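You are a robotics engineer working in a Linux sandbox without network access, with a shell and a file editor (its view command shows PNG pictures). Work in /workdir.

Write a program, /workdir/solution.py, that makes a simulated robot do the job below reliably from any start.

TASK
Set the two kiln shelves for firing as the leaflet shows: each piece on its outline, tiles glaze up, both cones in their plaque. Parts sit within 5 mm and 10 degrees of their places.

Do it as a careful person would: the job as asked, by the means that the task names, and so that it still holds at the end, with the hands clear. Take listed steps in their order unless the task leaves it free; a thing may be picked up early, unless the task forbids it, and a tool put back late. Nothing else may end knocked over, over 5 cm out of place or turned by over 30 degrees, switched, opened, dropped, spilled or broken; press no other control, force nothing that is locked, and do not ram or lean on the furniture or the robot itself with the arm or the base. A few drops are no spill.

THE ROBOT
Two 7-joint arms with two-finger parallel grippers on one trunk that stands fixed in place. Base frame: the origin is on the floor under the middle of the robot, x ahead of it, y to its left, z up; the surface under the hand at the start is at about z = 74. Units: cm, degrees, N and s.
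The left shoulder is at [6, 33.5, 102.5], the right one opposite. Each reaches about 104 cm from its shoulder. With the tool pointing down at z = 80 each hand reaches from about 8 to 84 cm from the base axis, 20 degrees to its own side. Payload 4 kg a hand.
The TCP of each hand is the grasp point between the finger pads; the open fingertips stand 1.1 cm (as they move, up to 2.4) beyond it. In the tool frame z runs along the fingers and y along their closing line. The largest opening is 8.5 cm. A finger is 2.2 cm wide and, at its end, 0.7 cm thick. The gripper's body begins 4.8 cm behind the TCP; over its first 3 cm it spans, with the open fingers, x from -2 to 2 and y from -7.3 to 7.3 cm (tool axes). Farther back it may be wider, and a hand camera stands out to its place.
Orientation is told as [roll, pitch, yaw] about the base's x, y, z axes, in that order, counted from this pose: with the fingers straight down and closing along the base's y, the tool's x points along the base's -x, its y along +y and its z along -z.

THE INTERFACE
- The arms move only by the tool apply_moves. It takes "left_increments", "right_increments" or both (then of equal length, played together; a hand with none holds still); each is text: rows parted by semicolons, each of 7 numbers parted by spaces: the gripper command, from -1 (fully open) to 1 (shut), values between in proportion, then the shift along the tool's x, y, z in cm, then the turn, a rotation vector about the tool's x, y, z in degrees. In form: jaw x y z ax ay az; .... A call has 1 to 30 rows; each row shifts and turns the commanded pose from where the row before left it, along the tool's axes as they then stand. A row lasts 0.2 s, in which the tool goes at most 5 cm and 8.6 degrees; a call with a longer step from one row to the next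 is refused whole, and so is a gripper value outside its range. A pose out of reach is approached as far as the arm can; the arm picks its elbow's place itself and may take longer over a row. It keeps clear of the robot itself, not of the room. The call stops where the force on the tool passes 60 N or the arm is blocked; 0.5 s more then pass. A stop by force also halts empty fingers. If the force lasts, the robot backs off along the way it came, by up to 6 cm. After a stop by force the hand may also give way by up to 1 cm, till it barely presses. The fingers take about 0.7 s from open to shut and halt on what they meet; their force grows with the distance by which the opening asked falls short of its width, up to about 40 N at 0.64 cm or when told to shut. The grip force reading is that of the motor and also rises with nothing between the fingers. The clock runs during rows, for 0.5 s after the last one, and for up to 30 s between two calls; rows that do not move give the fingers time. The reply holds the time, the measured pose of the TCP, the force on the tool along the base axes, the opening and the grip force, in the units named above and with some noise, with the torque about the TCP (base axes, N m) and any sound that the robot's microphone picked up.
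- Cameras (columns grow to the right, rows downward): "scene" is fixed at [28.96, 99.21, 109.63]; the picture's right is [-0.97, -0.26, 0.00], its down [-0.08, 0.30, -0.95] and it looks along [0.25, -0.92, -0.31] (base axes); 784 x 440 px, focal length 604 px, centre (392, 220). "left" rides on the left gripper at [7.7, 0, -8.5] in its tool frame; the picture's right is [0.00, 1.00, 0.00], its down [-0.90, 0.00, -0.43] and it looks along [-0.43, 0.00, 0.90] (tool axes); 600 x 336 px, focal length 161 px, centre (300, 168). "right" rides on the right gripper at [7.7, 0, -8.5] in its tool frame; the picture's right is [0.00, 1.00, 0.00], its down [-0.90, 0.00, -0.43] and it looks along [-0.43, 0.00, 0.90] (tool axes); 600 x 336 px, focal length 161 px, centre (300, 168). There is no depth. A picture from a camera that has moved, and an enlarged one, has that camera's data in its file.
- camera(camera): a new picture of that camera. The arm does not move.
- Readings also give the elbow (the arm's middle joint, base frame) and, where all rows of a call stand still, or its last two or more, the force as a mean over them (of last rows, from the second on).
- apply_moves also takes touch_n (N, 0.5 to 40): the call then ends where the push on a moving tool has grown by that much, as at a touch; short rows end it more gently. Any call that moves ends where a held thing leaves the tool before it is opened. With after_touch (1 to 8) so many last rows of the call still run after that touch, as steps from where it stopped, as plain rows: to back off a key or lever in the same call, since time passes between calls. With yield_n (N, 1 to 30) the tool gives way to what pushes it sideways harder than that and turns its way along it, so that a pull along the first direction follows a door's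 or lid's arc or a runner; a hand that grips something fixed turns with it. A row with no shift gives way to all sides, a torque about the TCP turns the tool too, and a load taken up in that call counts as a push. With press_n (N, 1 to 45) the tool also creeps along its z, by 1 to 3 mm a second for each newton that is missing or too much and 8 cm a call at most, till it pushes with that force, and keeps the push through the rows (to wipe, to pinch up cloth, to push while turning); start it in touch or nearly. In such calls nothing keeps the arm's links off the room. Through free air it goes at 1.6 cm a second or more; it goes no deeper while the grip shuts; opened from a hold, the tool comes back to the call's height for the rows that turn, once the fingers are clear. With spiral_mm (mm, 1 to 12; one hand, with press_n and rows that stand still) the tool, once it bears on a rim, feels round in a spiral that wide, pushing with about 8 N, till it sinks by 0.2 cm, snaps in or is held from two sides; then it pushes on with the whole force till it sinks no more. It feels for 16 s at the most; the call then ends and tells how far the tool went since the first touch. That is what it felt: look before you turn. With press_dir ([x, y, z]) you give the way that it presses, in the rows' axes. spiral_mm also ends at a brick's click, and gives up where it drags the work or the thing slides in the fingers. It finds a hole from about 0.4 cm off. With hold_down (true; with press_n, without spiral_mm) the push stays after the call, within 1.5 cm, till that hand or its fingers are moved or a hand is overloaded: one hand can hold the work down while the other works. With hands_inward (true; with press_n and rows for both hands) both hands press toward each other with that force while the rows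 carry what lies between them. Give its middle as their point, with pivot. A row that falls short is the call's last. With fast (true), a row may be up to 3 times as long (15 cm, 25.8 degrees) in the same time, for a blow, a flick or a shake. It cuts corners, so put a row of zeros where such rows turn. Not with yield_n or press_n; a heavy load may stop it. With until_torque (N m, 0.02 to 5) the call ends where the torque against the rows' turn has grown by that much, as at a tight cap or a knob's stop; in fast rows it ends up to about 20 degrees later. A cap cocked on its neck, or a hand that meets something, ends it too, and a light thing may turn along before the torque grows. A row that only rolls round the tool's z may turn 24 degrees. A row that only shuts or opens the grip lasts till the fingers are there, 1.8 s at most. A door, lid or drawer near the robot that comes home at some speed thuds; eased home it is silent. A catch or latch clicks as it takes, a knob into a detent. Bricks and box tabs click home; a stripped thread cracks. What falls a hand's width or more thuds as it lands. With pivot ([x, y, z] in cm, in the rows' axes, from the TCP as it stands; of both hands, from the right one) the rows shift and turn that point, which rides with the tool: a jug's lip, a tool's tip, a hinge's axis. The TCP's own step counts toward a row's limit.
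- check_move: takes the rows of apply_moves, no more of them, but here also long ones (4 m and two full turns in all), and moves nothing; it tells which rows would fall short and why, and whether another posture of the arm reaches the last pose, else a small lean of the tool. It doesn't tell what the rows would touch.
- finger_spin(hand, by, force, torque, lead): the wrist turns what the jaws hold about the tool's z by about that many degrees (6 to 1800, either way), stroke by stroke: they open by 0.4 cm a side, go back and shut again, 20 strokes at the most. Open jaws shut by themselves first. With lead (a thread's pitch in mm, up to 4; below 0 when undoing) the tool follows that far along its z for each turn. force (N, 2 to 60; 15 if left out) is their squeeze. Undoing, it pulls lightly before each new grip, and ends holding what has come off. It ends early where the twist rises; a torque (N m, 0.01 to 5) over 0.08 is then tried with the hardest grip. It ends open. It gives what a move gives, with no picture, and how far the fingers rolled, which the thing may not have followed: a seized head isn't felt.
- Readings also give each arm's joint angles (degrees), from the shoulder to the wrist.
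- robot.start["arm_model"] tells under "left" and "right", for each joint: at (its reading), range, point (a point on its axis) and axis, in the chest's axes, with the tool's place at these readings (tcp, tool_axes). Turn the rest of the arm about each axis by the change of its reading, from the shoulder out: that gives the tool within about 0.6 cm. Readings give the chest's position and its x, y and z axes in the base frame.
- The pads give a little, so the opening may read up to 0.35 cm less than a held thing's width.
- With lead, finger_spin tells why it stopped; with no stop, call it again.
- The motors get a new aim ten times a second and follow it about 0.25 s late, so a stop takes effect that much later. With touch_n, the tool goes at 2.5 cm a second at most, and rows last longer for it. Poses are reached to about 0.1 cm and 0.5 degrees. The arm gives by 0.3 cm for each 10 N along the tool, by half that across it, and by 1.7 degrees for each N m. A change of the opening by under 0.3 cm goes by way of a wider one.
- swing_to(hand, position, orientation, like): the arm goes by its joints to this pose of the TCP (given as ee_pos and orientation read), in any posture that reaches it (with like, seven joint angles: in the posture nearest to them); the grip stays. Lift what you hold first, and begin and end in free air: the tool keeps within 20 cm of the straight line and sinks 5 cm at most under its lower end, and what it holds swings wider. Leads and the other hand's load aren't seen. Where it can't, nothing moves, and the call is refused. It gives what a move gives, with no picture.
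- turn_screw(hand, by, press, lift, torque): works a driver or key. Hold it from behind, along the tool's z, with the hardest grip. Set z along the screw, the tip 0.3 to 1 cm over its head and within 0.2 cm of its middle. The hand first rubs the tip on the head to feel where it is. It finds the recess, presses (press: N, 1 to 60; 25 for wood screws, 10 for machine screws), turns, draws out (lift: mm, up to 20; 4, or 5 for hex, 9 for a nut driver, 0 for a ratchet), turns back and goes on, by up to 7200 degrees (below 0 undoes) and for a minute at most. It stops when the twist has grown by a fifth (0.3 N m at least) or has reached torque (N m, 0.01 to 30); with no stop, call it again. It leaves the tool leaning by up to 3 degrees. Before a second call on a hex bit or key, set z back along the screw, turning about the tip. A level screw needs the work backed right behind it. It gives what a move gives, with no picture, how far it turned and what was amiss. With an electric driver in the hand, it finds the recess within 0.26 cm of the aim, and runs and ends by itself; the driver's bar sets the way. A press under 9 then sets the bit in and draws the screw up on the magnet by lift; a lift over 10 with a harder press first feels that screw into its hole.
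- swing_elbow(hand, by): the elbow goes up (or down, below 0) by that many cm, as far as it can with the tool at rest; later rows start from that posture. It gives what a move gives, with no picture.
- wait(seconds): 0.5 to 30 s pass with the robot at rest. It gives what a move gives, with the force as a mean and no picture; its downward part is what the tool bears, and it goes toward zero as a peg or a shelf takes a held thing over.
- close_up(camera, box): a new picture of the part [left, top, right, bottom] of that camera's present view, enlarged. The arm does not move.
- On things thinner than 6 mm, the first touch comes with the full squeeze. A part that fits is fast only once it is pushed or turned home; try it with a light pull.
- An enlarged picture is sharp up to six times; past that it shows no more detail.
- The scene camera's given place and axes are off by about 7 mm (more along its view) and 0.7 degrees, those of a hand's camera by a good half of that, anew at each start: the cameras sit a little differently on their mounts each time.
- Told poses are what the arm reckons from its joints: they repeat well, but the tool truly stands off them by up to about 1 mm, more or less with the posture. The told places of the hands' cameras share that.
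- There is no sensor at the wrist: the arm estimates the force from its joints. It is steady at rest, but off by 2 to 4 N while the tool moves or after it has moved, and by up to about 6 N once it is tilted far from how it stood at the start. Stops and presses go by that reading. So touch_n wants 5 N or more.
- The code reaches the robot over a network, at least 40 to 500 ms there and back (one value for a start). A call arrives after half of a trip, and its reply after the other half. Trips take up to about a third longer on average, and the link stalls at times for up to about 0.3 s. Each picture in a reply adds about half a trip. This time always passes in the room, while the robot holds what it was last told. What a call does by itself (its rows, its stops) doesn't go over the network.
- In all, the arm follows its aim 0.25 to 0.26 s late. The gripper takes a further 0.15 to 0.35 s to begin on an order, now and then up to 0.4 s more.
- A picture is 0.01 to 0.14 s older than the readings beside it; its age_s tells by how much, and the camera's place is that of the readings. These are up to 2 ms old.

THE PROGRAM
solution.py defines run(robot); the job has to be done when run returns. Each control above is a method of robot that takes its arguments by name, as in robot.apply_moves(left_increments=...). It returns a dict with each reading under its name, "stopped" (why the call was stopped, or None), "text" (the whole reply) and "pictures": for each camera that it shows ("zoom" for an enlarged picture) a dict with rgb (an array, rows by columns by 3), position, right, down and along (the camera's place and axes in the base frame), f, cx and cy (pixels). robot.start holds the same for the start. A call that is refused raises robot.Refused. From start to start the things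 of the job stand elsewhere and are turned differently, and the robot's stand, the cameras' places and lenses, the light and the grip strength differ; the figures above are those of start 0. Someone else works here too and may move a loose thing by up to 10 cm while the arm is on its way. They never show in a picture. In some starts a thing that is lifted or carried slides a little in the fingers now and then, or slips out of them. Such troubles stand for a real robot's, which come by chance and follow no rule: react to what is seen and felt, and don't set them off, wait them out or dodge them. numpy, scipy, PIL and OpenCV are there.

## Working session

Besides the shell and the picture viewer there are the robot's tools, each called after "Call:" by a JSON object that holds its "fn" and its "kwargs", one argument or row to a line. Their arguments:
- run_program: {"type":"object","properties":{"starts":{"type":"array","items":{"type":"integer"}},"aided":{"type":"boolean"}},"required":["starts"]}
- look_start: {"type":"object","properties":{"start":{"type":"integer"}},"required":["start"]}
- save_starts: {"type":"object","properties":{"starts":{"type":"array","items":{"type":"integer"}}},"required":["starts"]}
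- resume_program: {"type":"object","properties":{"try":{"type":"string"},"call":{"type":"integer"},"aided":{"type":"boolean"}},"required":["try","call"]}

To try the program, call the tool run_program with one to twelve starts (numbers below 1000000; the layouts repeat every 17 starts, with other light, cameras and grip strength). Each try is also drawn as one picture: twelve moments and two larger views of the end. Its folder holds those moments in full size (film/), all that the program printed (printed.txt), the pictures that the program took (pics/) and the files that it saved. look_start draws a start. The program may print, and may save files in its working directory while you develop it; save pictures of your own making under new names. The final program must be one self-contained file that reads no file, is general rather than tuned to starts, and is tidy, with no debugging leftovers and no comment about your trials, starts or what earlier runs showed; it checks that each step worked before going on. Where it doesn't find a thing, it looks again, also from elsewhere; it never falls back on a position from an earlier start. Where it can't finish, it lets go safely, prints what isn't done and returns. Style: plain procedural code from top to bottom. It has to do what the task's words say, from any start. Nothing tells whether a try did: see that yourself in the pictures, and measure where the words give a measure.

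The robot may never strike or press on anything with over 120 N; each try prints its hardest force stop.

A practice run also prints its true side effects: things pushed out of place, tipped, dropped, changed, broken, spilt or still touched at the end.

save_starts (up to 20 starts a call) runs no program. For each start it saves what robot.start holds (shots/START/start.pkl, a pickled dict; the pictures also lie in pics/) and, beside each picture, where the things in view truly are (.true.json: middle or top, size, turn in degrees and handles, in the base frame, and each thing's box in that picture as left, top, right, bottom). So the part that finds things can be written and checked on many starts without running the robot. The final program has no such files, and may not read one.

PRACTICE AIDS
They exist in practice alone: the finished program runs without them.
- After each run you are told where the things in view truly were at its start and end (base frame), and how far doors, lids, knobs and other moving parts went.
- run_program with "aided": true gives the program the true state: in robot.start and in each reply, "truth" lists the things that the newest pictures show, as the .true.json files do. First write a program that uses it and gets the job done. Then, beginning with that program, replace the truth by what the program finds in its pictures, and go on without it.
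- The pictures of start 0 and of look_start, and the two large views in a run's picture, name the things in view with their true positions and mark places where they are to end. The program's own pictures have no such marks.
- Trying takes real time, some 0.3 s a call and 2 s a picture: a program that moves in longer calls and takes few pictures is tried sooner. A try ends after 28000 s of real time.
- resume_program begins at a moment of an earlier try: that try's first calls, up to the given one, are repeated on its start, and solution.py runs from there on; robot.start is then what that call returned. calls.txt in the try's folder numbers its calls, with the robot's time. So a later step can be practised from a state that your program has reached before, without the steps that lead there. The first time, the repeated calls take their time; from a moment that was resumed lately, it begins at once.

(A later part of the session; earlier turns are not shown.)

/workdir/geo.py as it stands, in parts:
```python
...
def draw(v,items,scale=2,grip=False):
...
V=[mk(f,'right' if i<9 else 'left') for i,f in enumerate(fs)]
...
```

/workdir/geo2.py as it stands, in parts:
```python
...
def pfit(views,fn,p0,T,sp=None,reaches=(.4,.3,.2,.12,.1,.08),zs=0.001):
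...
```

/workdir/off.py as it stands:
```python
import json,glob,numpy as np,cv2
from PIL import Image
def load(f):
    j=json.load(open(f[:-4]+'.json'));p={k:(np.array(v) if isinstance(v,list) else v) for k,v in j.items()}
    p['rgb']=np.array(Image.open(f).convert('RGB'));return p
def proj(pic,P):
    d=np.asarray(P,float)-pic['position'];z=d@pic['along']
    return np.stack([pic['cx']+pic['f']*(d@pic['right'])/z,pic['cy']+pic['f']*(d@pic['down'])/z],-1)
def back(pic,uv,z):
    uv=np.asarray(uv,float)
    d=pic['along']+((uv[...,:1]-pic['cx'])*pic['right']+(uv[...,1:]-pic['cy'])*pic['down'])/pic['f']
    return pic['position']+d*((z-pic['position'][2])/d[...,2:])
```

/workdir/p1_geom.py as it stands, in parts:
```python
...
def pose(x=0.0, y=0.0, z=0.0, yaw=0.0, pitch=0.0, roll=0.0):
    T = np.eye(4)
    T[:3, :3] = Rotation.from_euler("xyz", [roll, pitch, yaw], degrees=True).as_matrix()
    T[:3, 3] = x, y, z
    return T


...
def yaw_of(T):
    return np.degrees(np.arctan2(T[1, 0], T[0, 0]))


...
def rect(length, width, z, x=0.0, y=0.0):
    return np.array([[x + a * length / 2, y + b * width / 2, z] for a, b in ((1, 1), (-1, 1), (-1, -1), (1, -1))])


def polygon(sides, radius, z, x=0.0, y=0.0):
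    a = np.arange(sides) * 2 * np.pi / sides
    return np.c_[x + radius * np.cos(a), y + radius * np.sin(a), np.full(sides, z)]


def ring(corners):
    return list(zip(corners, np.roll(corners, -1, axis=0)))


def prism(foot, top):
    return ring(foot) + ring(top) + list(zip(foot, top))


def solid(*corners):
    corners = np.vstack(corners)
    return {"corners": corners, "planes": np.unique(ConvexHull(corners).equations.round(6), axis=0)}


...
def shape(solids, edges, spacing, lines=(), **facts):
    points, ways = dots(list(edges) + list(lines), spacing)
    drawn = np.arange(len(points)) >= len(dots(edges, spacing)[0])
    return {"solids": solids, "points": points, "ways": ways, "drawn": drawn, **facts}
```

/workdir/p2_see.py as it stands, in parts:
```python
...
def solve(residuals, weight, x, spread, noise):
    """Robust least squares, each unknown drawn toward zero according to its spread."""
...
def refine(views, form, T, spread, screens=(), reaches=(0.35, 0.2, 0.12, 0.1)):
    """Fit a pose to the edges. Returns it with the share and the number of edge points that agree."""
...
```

View /workdir/my/m.png

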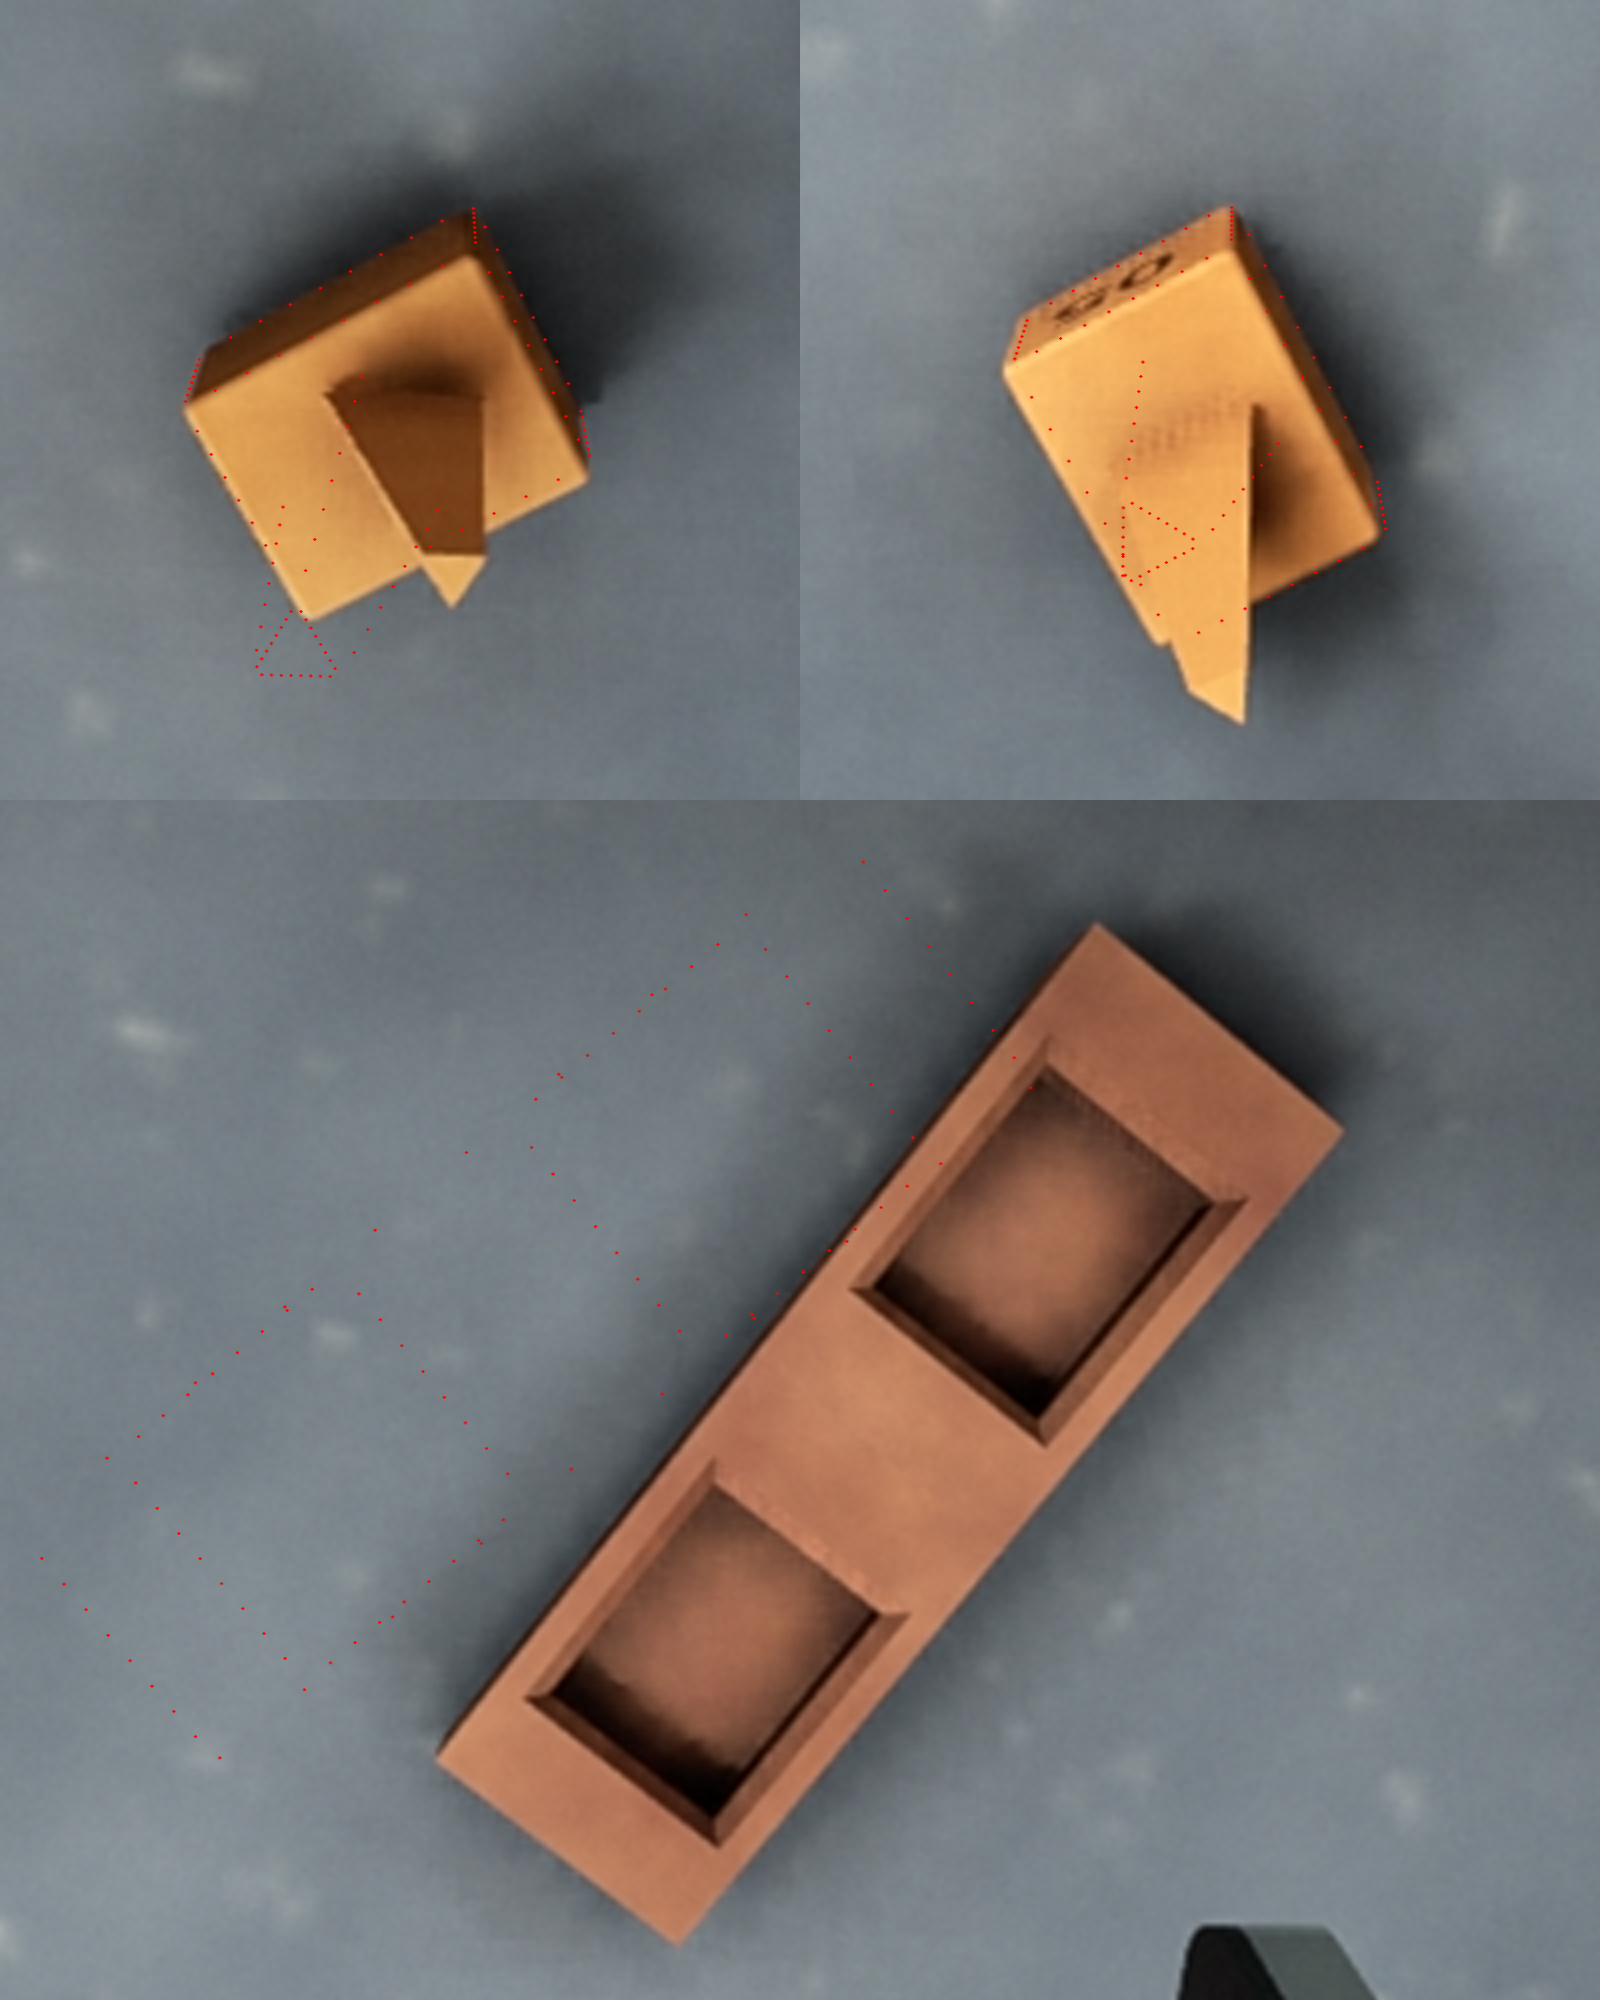

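```bash
cd /workdir; cat > geo3.py <<'E'
from geo2 import *
def cone(l,w,h,x0,r0,x1,r1,z1):
    a,b=rect(l,w,0),rect(l,w,h);c,d=polygon(3,r0,h,x0),polygon(3,r1,z1,x1)
    return shape([solid(a,b),solid(c,d)],prism(a,b)+prism(c,d)[3:],.3)
def plaque(l,w,h,l2,w2,px,pl,pw,cl,cw,cz):
    a,b=rect(l,w,0),rect(l2,w2,h);E=prism(a,b)
    for s in (1,-1): E+=ring(rect(pl,pw,cz,s*px))+ring(rect(cl,cw,h,s*px))
    f=shape([solid(rect(l,w,0),rect(l,w,.8))],E,.3);return f
c=pfit(V[14:18]+V[9:10]+V[12:13],cone,[2.6,2.1,1.9,0,.75,.6,.22,6.2],pose(44.3,43.3,73.9,-52),sp=[.3]*7+[.05])
p=pfit(V[18:22],plaque,[11.1,3.4,1.3,10.8,3.25,2.7,2.7,2.2,3.15,2.65,1],pose(61.66,50.66,73.9,152),reaches=(.3,.2,.12,.1,.08,.08))
ims=[draw(V[i],[c],4)[160:960,800:1600] for i in (15,16)]
Image.fromarray(np.vstack([np.hstack(ims),draw(V[21],[p],4)[100:1300,700:2300]])).resize((1000,1250)).save('my/m.png')
E
python3 geo3.py | tail -n +3
```

```text
cone [2.79  2.083 1.845 0.083 0.77  0.672 0.249 6.174] [44.38 43.3  73.9 ] -51.3 med 0.033
plaque [11.213  3.395  1.218 11.195  3.41   2.794  2.928  2.338  3.328  2.74
  0.996] [61.62 50.65 73.9 ] 151.9 med 0.008
```

View /workdir/my/m.png

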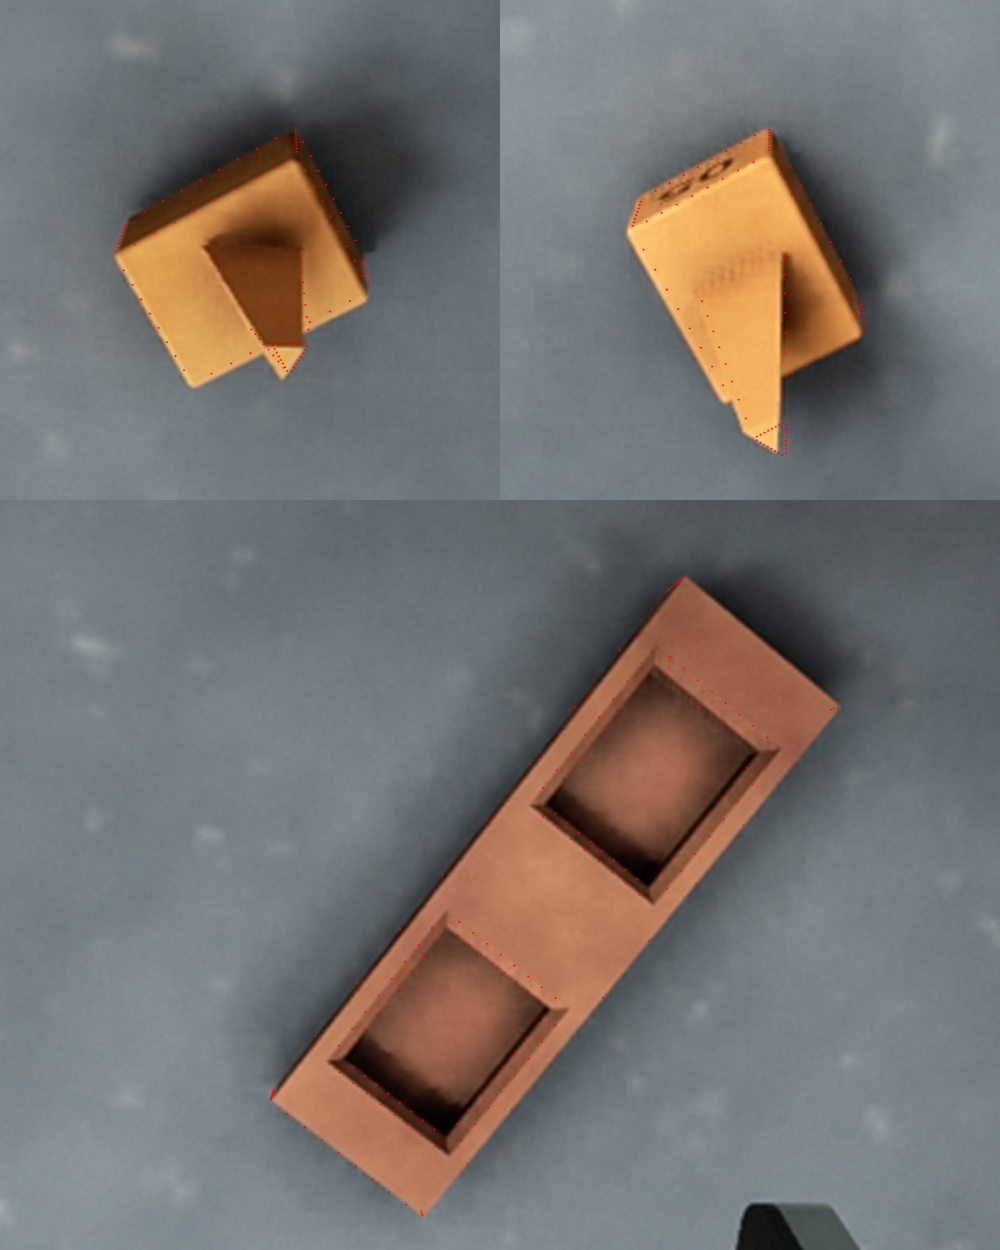

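```bash
cd /workdir; cat >> geo3.py <<'E'
c=pfit(V[14:18]+V[9:10]+V[12:13],cone,[2.8,2.2,1.8,0,.85,.62,.32,6.2],pose(44.33,43.27,73.9,-52),sp=[.3]*7+[.05],reaches=(.2,.2,.15,.12,.1,.08))
pfit(V[5:7],hexa,[2.94,.85],pose(45.8,-35.8,73.92,-137),zs=.001)
pfit(V[7:9],prop,[2.8,5.08,.68],pose(68.7,-37.6,73.92,119))
pfit(V[22:24],box,[10.16,5.08,.85],pose(71.1,18.9,73.88,-48),reaches=(.15,.1,.08))
pfit(V[22:24],box,[10.16,1.9,.85],pose(69.4,30.8,73.88,166),reaches=(.15,.1,.08))
ims=[draw(V[i],[c],4)[160:960,800:1600] for i in (14,15,16,17)]
Image.fromarray(np.vstack([np.hstack(ims[:2]),np.hstack(ims[2:])])).resize((1000,1000)).save('my/m.png')
E
python3 geo3.py | tail -n +5
```

```text
  0.996] [61.62 50.65 73.9 ] 151.9 med 0.008
cone [2.796 2.123 1.856 0.095 0.776 0.626 0.256 6.161] [44.37 43.28 73.9 ] -51.2 med 0.033
hexa [2.898 0.964] [ 45.73 -35.76  73.92] -137.4 med 0.012
prop [2.689 5.122 0.692] [ 68.62 -37.52  73.92] 118.8 med 0.008
box [10.15   5.053  0.824] [71.13 18.98 73.88] -48.7 med 0.018
box [10.124  1.86   0.876] [69.39 30.77 73.88] 165.7 med 0.021
```

View /workdir/my/m.png

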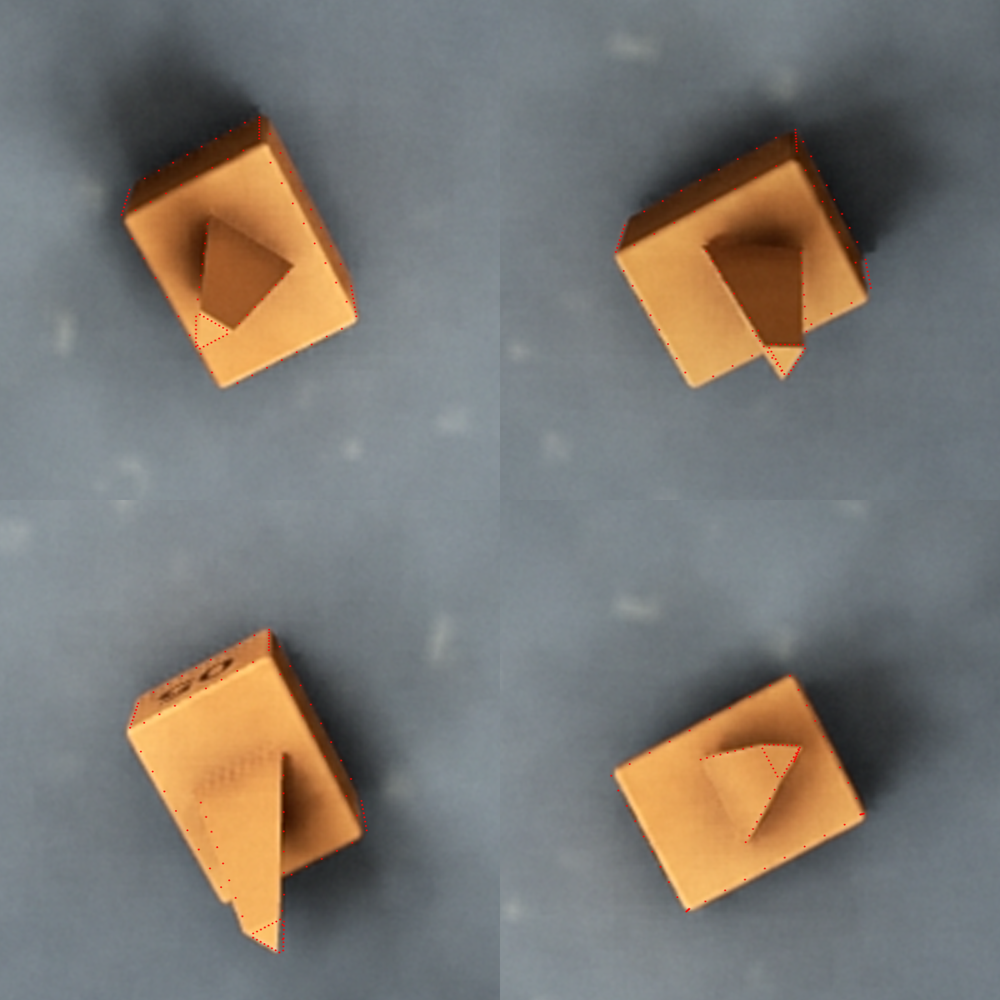

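```bash
cd /workdir; cat >> geo3.py <<'E'
f=cone(2.8,2.2,1.8,0.05,.8,.64,.27,6.2)
for i in (14,15,16,17,9,12):
    T,q,n=refine([V[i]],f,pose(44.37,43.28,73.9,-51.5),[1,1,0,0,0,10]);print(T[:3,3].round(2),yaw_of(T).round(1),q)
    pfit([V[i]],cone,[2.8,2.2,1.8,0.05,.8,.64,.27,6.2],T,sp=[.3,.3,.001,.3,.3,.3,.3,.001],reaches=(.1,.08))
E
python3 geo3.py | tail -n 12
```

```text
[44.35 43.27 73.9 ] -52.9 0.9292035398230089
cone [2.775 2.175 1.8   0.135 0.793 0.664 0.265 6.2  ] [44.34 43.28 73.9 ] -52.8 med 0.012
[44.32 43.3  73.9 ] -51.8 0.864406779661017
cone [2.767 2.147 1.8   0.151 0.76  0.612 0.268 6.2  ] [44.32 43.3  73.9 ] -51.3 med 0.017
[44.32 43.27 73.9 ] -52.4 0.9090909090909091
cone [2.789 2.166 1.8   0.123 0.805 0.589 0.261 6.2  ] [44.33 43.27 73.9 ] -52.3 med 0.012
[44.37 43.26 73.9 ] -52.1 0.9021739130434783
cone [ 2.793  2.198  1.8   -0.008  0.828  0.639  0.236  6.2  ] [44.37 43.25 73.9 ] -52.1 med 0.008
[44.49 43.32 73.9 ] -52.4 0.8333333333333334
cone [2.789 2.144 1.8   0.117 0.734 0.696 0.293 6.2  ] [44.45 43.33 73.9 ] -52.2 med 0.023
[44.47 43.27 73.9 ] -52.3 0.8347826086956521
cone [2.872 2.151 1.8   0.122 0.742 0.762 0.294 6.2  ] [44.42 43.34 73.9 ] -52.3 med 0.017
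```

```bash
cd /workdir; python3 - <<'E'
from off import *
a=load('runs/002_start0/pics/003_left.png');s=load('runs/002_start0/pics/000_scene.png')
def ray(p,uv): d=p['along']+((uv[0]-p['cx'])*p['right']+(uv[1]-p['cy'])*p['down'])/p['f'];return p['position'],d/np.linalg.norm(d)
def tri(*rs):
    A=sum(np.eye(3)-np.outer(d,d) for o,d in rs);b=sum((np.eye(3)-np.outer(d,d))@o for o,d in rs);return np.linalg.solve(A,b)
for u,v in [((148,91),(305,190)),((304,91),(198,262)),((303,196),(88,88)),((166,196),(233,66))]:
    print(tri(ray(a,u),ray(s,v)).round(1),back(a,u,74).round(1))
print('table far corner',back(a,(403,129),74),back(a,(0,125),74),back(a,(553,0),74))
ims=[]
for i in range(17):
    X,Y=np.meshgrid(np.arange(110,10,-.4),np.arange(75,-75,-.4),indexing='ij');Q=np.dstack([X,Y,X*0+74])
    out=[]
    for h in ('left','right','scene'):
        p=load(f'shots/{i}/pics/000_{h}.png');uv=(proj(p,Q)-.5).astype(np.float32);r=cv2.remap(p['rgb'],uv[...,0],uv[...,1],cv2.INTER_LINEAR).astype(float)
        out.append(r/np.median(r[120:200])*100)
    r=np.maximum(out[0],out[1]).clip(0,255).astype(np.uint8).copy()
    for x in (20,80,100): r[int((110-x)/.4),::4]=(255,0,0)
    for y in (-60,-20,20,60): r[::4,int((75-y)/.4)]=(255,0,0)
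    cv2.putText(r,str(i),(5,20),0,.7,(255,0,255),2)
    ims.append(r)
ims+=[ims[0]*0]*3
Image.fromarray(np.vstack([np.hstack(ims[k:k+4]) for k in range(0,20,4)])).save('my/m.png')
E
```

```text
[ 79.4 -17.   74.8] [ 79.9 -17.9  74. ]
[80.  23.7 74.2] [80.  23.7 74. ]
[ 95.5  23.5 100. ] [316.8  26.7  74. ]
[ 95.9 -19.7 100.1] [ 319.1 -205.1   74. ]
table far corner [99.57116841 61.79176829 74.        ] [ 96.58465339 -87.60060654  74.        ] [61.23633795 61.46931562 74.        ]<stdin>:15: RuntimeWarning: divide by zero encountered in divide
<stdin>:15: RuntimeWarning: invalid value encountered in divide
<stdin>:16: RuntimeWarning: invalid value encountered in cast
```

View /workdir/my/m.png

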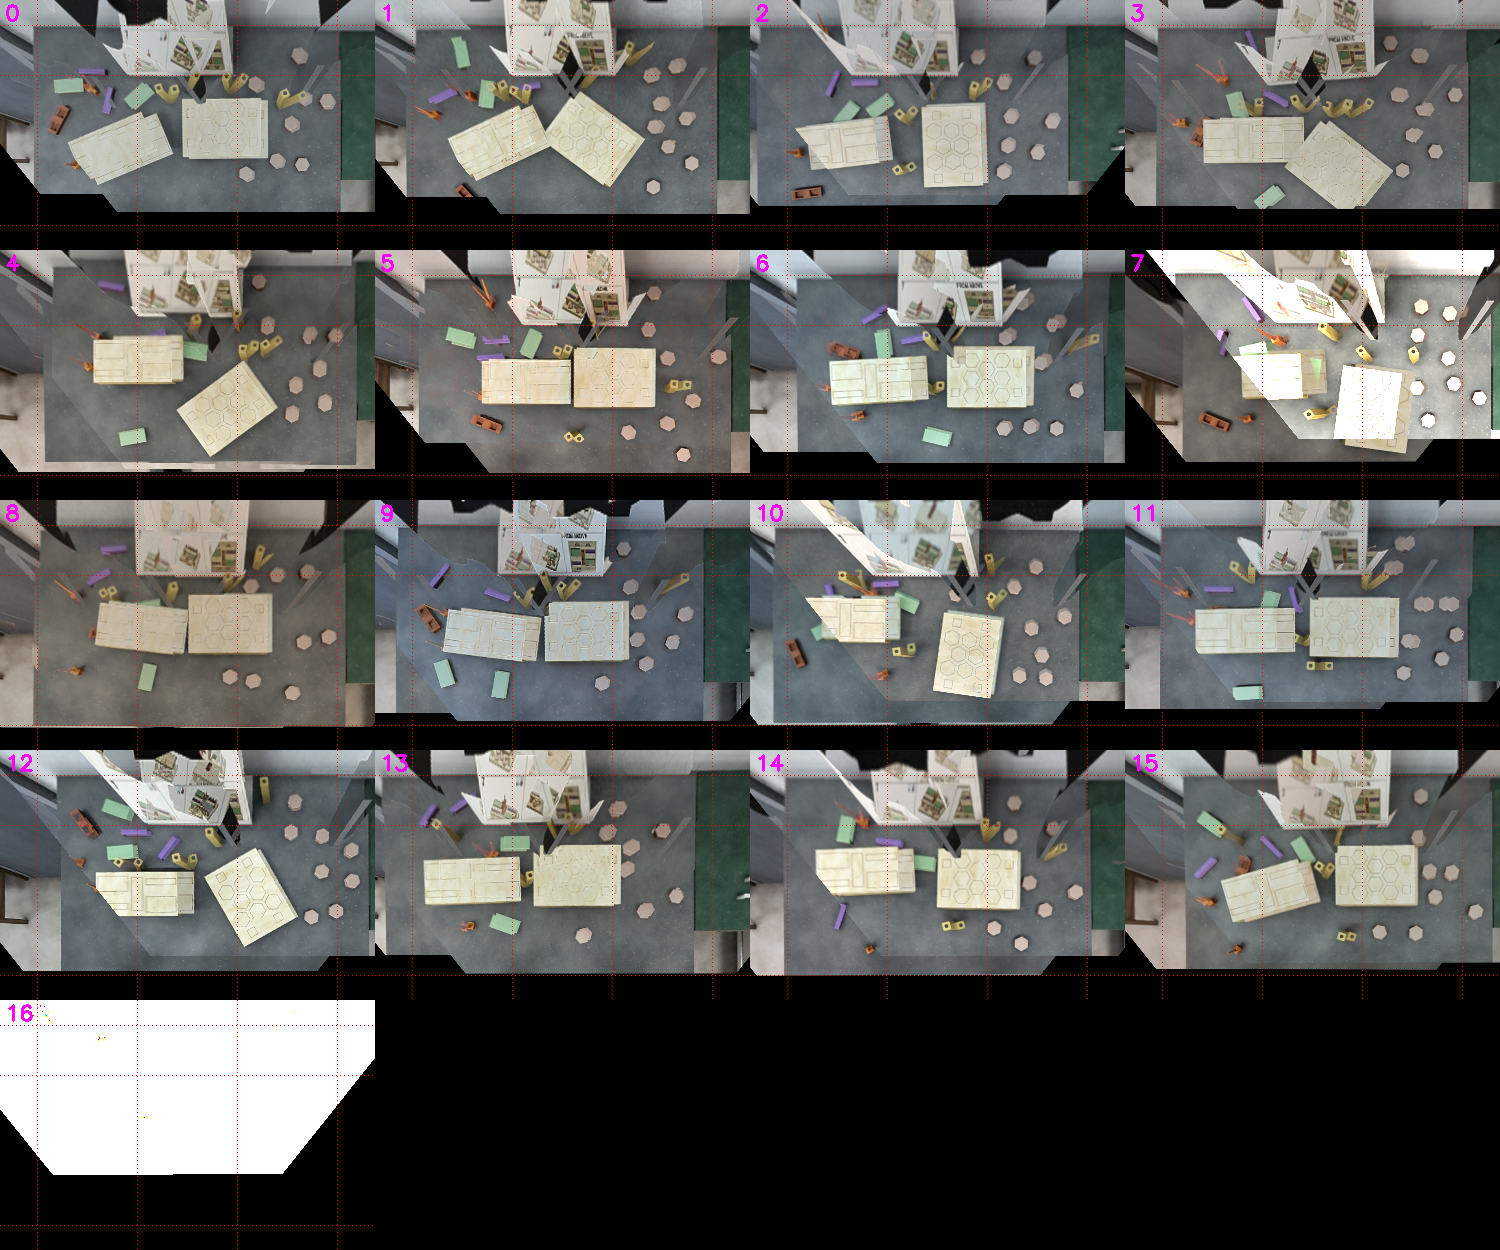

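View /workdir/runs/008_start0/film.png

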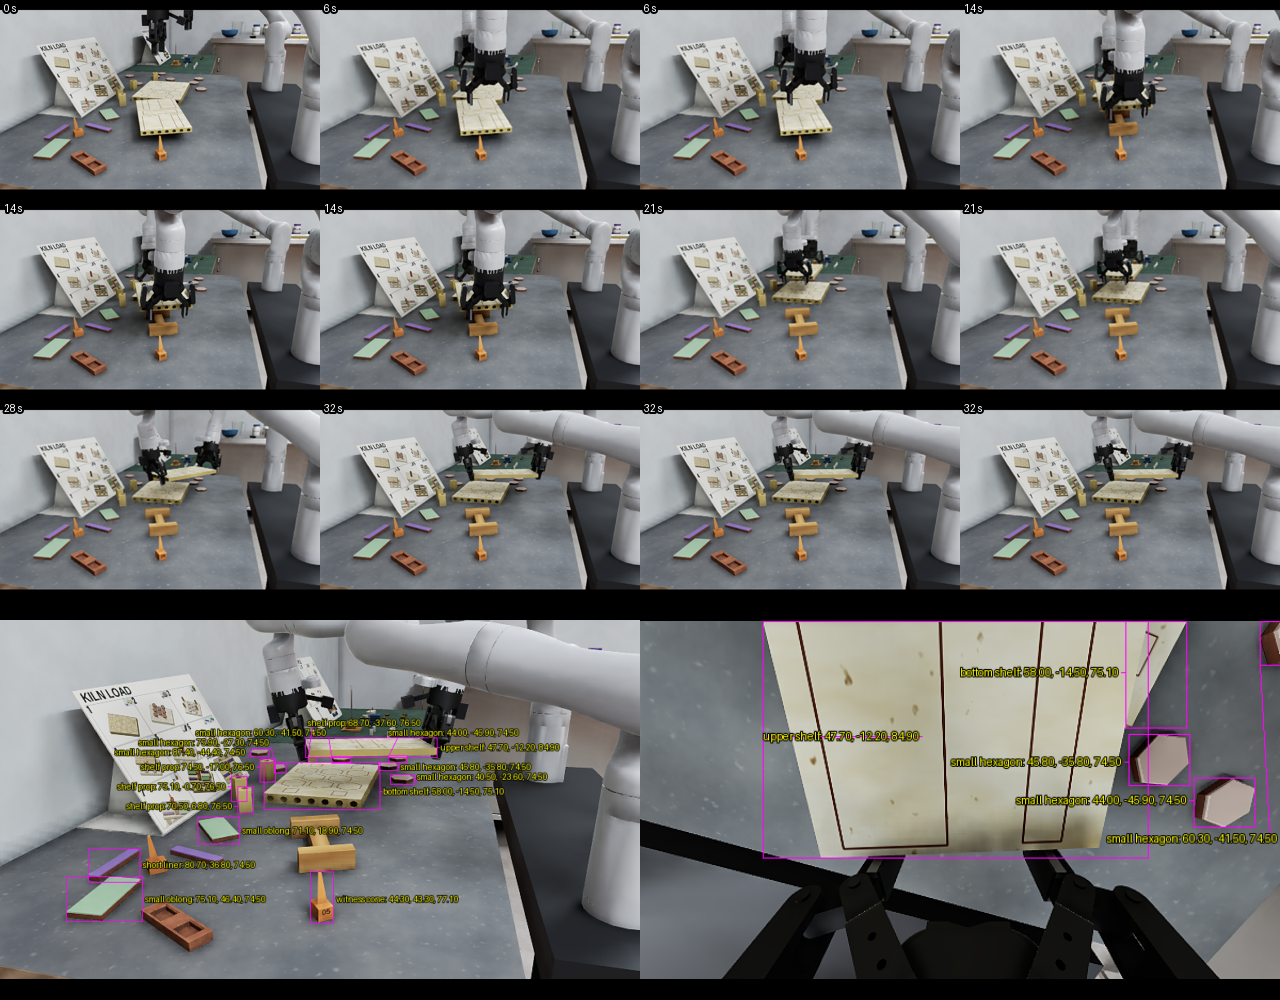

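```bash
cd /workdir && ls && cat p1_geom.py && cat p2_see.py
```

```text
col.py
geo.py
geo2.py
geo3.py
kin0.py
lib0.py
lib1.py
mont.py
my
off.py
p1_geom.py
p2_see.py
pics
runs
shots
solution.py
start0
import cv2
import numpy as np
from scipy.spatial import ConvexHull
from scipy.spatial.transform import Rotation

# ---------------------------------------------------------------- poses (4 x 4 matrices; cm and degrees)

UP = np.array([0.0, 0.0, 1.0])
inv = np.linalg.inv
norm = np.linalg.norm


def pose(x=0.0, y=0.0, z=0.0, yaw=0.0, pitch=0.0, roll=0.0):
    T = np.eye(4)
    T[:3, :3] = Rotation.from_euler("xyz", [roll, pitch, yaw], degrees=True).as_matrix()
    T[:3, 3] = x, y, z
    return T


def twist(v):
    """The pose of a shift and a rotation vector."""
    T = np.eye(4)
    T[:3, :3] = Rotation.from_rotvec(v[3:], degrees=True).as_matrix()
    T[:3, 3] = v[:3]
    return T


def untwist(T):
    return np.r_[T[:3, 3], Rotation.from_matrix(T[:3, :3]).as_rotvec(degrees=True)]


def moved(T, shift):
    T = T.copy()
    T[:3, 3] += shift
    return T


def carry(T, points):
    return np.asarray(points) @ T[:3, :3].T + T[:3, 3]


def yaw_of(T):
    return np.degrees(np.arctan2(T[1, 0], T[0, 0]))


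def tilt_of(T):
    return np.degrees(np.arccos(np.clip(T[2, 2], -1, 1)))


def wrap(angle, period=360.0):
    return (angle + period / 2) % period - period / 2


def heading(angle):
    return np.array([np.cos(np.radians(angle)), np.sin(np.radians(angle)), 0.0])


def tool_pose(place, facing, pitch=0.0, roll=0.0):
    """Fingers down, the camera on the side `facing`; pitch swings the fingertips toward that side."""
    return pose(*place, facing, -pitch, roll + 180)


# ---------------------------------------------------------------- shapes: convex solids, and edges to look for

def rect(length, width, z, x=0.0, y=0.0):
    return np.array([[x + a * length / 2, y + b * width / 2, z] for a, b in ((1, 1), (-1, 1), (-1, -1), (1, -1))])


def polygon(sides, radius, z, x=0.0, y=0.0):
    a = np.arange(sides) * 2 * np.pi / sides
    return np.c_[x + radius * np.cos(a), y + radius * np.sin(a), np.full(sides, z)]


def ring(corners):
    return list(zip(corners, np.roll(corners, -1, axis=0)))


def prism(foot, top):
    return ring(foot) + ring(top) + list(zip(foot, top))


def solid(*corners):
    corners = np.vstack(corners)
    return {"corners": corners, "planes": np.unique(ConvexHull(corners).equations.round(6), axis=0)}


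def placed(T, solids):
    return [{"corners": carry(T, s["corners"]), "planes": s["planes"] @ inv(T)} for s in solids]


def dots(segments, spacing):
    """Points along the segments, with the segments' directions."""
    points, ways = [], []
    for a, b in segments:
        n = max(1, round(norm(b - a) / spacing) - 1)
        points += [a + (b - a) * (k + 1) / (n + 1) for k in range(n)]
        ways += [(b - a) / norm(b - a)] * n
    return np.array(points).reshape(-1, 3), np.array(ways).reshape(-1, 3)


def shape(solids, edges, spacing, lines=(), **facts):
    points, ways = dots(list(edges) + list(lines), spacing)
    drawn = np.arange(len(points)) >= len(dots(edges, spacing)[0])
    return {"solids": solids, "points": points, "ways": ways, "drawn": drawn, **facts}


def project(view, points):
    local = carry(inv(eye(view)), points)
    return view["centre"] + view["f"] * local[..., :2] / np.maximum(local[..., 2:], 0.1)


def eye(view):
    return view["told"] @ MOUNT[view["hand"]]


def cast(view, pixels, z):
    """Where the rays through these pixels meet the level z."""
    E = eye(view)
    flat = (np.asarray(pixels, float) - view["centre"]) / view["f"]
    rays = flat @ E[:3, :2].T + E[:3, 2]
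    return E[:3, 3] + rays * (z - E[2, 3]) / np.minimum(rays[..., 2:], -0.02)


def sample(image, pixels):
    flat = pixels.reshape(-1, pixels.shape[-2], 2).astype(np.float32)
    values = cv2.remap(image, flat, None, cv2.INTER_LINEAR, borderMode=cv2.BORDER_REPLICATE)
    return values.reshape(pixels.shape[:-1] + image.shape[2:])


def hidden(origin, points, solids, grow):
    """Which points lie behind the solids, grown by that much, as seen from the origin."""
    covered = np.zeros(len(points), bool)
    for s in solids:
        start = s["planes"][:, :3] @ origin + s["planes"][:, 3] - grow
        rate = (points - origin) @ s["planes"][:, :3].T
        t = -start / np.where(np.abs(rate) < 1e-9, 1e-9, rate)
        enter = np.where(rate < 0, t, 0).max(axis=1)
        leave = np.where(rate >= 0, t, 1).min(axis=1)
        covered |= np.maximum(enter, 0) < np.minimum(leave, 1)
    return covered


def in_sight(view, points, screens=()):
    uv = project(view, points)
    inside = np.all((uv > 4) & (uv < np.array(view["image"].shape[1::-1]) - 5), axis=1)
    return inside & ~hidden(eye(view)[:3, 3], points, [*view["gripper"], *screens], 0.08)


def contour(view, form, T, screens):
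    """The visible edge points of a shape: indices, pixels, unit normals and cm per pixel."""
    points = carry(T, form["points"])
    seen = in_sight(view, points, screens) & ~hidden(eye(view)[:3, 3], points, placed(T, form["solids"]), -0.02)
    index = np.flatnonzero(seen)
    points = points[index]
    uv = project(view, points)
    way = project(view, points + 0.01 * form["ways"][index] @ T[:3, :3].T) - uv
    normal = way[:, ::-1] * [1, -1] / np.maximum(norm(way, axis=1, keepdims=True), 1e-9)
    return index, uv, normal, carry(inv(eye(view)), points)[:, 2] / view["f"]


def find_edges(view, form, T, reach, screens=()):
    """For each visible edge point, the strongest edge or drawn line within `reach` cm across it."""
    index, uv, normal, scale = contour(view, form, T, screens)
    if len(index) < 3:
        return None
    span = np.maximum(reach / scale, 1.5)
    steps = np.arange(-np.ceil(span.max()) - 2, np.ceil(span.max()) + 2.1, 0.5)
    profile = sample(view["image"], uv[:, None] + normal[:, None] * steps[:, None])
    step = norm(profile[:, 4:-2] - profile[:, 2:-4], axis=2)
    line = (profile[:, 6:] + profile[:, :-6] - 2 * profile[:, 3:-3]).mean(axis=2)
    response = np.where(form["drawn"][index, None], line, step)
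    offsets = steps[3:-3]
    inner = response[:, 1:-1]
    peaks = (inner >= response[:, :-2]) & (inner > response[:, 2:]) & (np.abs(offsets[1:-1]) <= span[:, None])
    merit = peaks * np.sqrt(np.maximum(inner, 0)) * np.exp(-(offsets[1:-1] / span[:, None]) ** 2)
    rows, best = np.arange(len(index)), merit.argmax(axis=1) + 1
    a, b, c = (response[rows, best + k] for k in (-1, 0, 1))
    offset = offsets[best] + 0.25 * np.clip((a - c) / np.minimum(a - 2 * b + c, -1e-6), -1, 1)
    weight = (merit.max(axis=1) > 0) * np.clip((b - 2) / 10, 0, 1)
    return {"view": view, "points": form["points"][index], "pixels": uv + normal * offset[:, None],
            "normal": normal * scale[:, None], "weight": weight}


def misses(edges, T):
    return ((project(edges["view"], carry(T, edges["points"])) - edges["pixels"]) * edges["normal"]).sum(axis=1)


def solve(residuals, weight, x, spread, noise):
    """Robust least squares, each unknown drawn toward zero according to its spread."""
    free = np.flatnonzero(spread)
    for _ in range(3):
        r = residuals(x)
        J = np.array([(residuals(x + 0.01 * np.eye(len(x))[k]) - r) / 0.01 for k in free]).T
        w = weight / (1 + (r / noise) ** 2) / 0.1 ** 2
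        prior = 1 / np.asarray(spread, float)[free] ** 2
        x[free] -= np.linalg.solve(J.T @ (J * w[:, None]) + np.diag(prior), J.T @ (w * r) + prior * x[free])
    return x


def refine(views, form, T, spread, screens=(), reaches=(0.35, 0.2, 0.12, 0.1)):
    """Fit a pose to the edges. Returns it with the share and the number of edge points that agree."""
    x = np.zeros(6)
    for reach in reaches:
        found = [e for e in (find_edges(v, form, T @ twist(x), reach, screens) for v in views) if e]
        if not found:
            return T, 0.0, 0
        weight = np.concatenate([e["weight"] for e in found])
        residuals = lambda y: np.concatenate([misses(e, T @ twist(y)) for e in found])
        x = solve(residuals, weight, x, spread, reach / 2)
    allowed = np.maximum(0.06, 0.7 * np.concatenate([norm(e["normal"], axis=1) for e in found]))
    agree = (np.abs(residuals(x)) < allowed) & (weight > 0.25)
    return T @ twist(x), agree.mean(), int(agree.sum())
```

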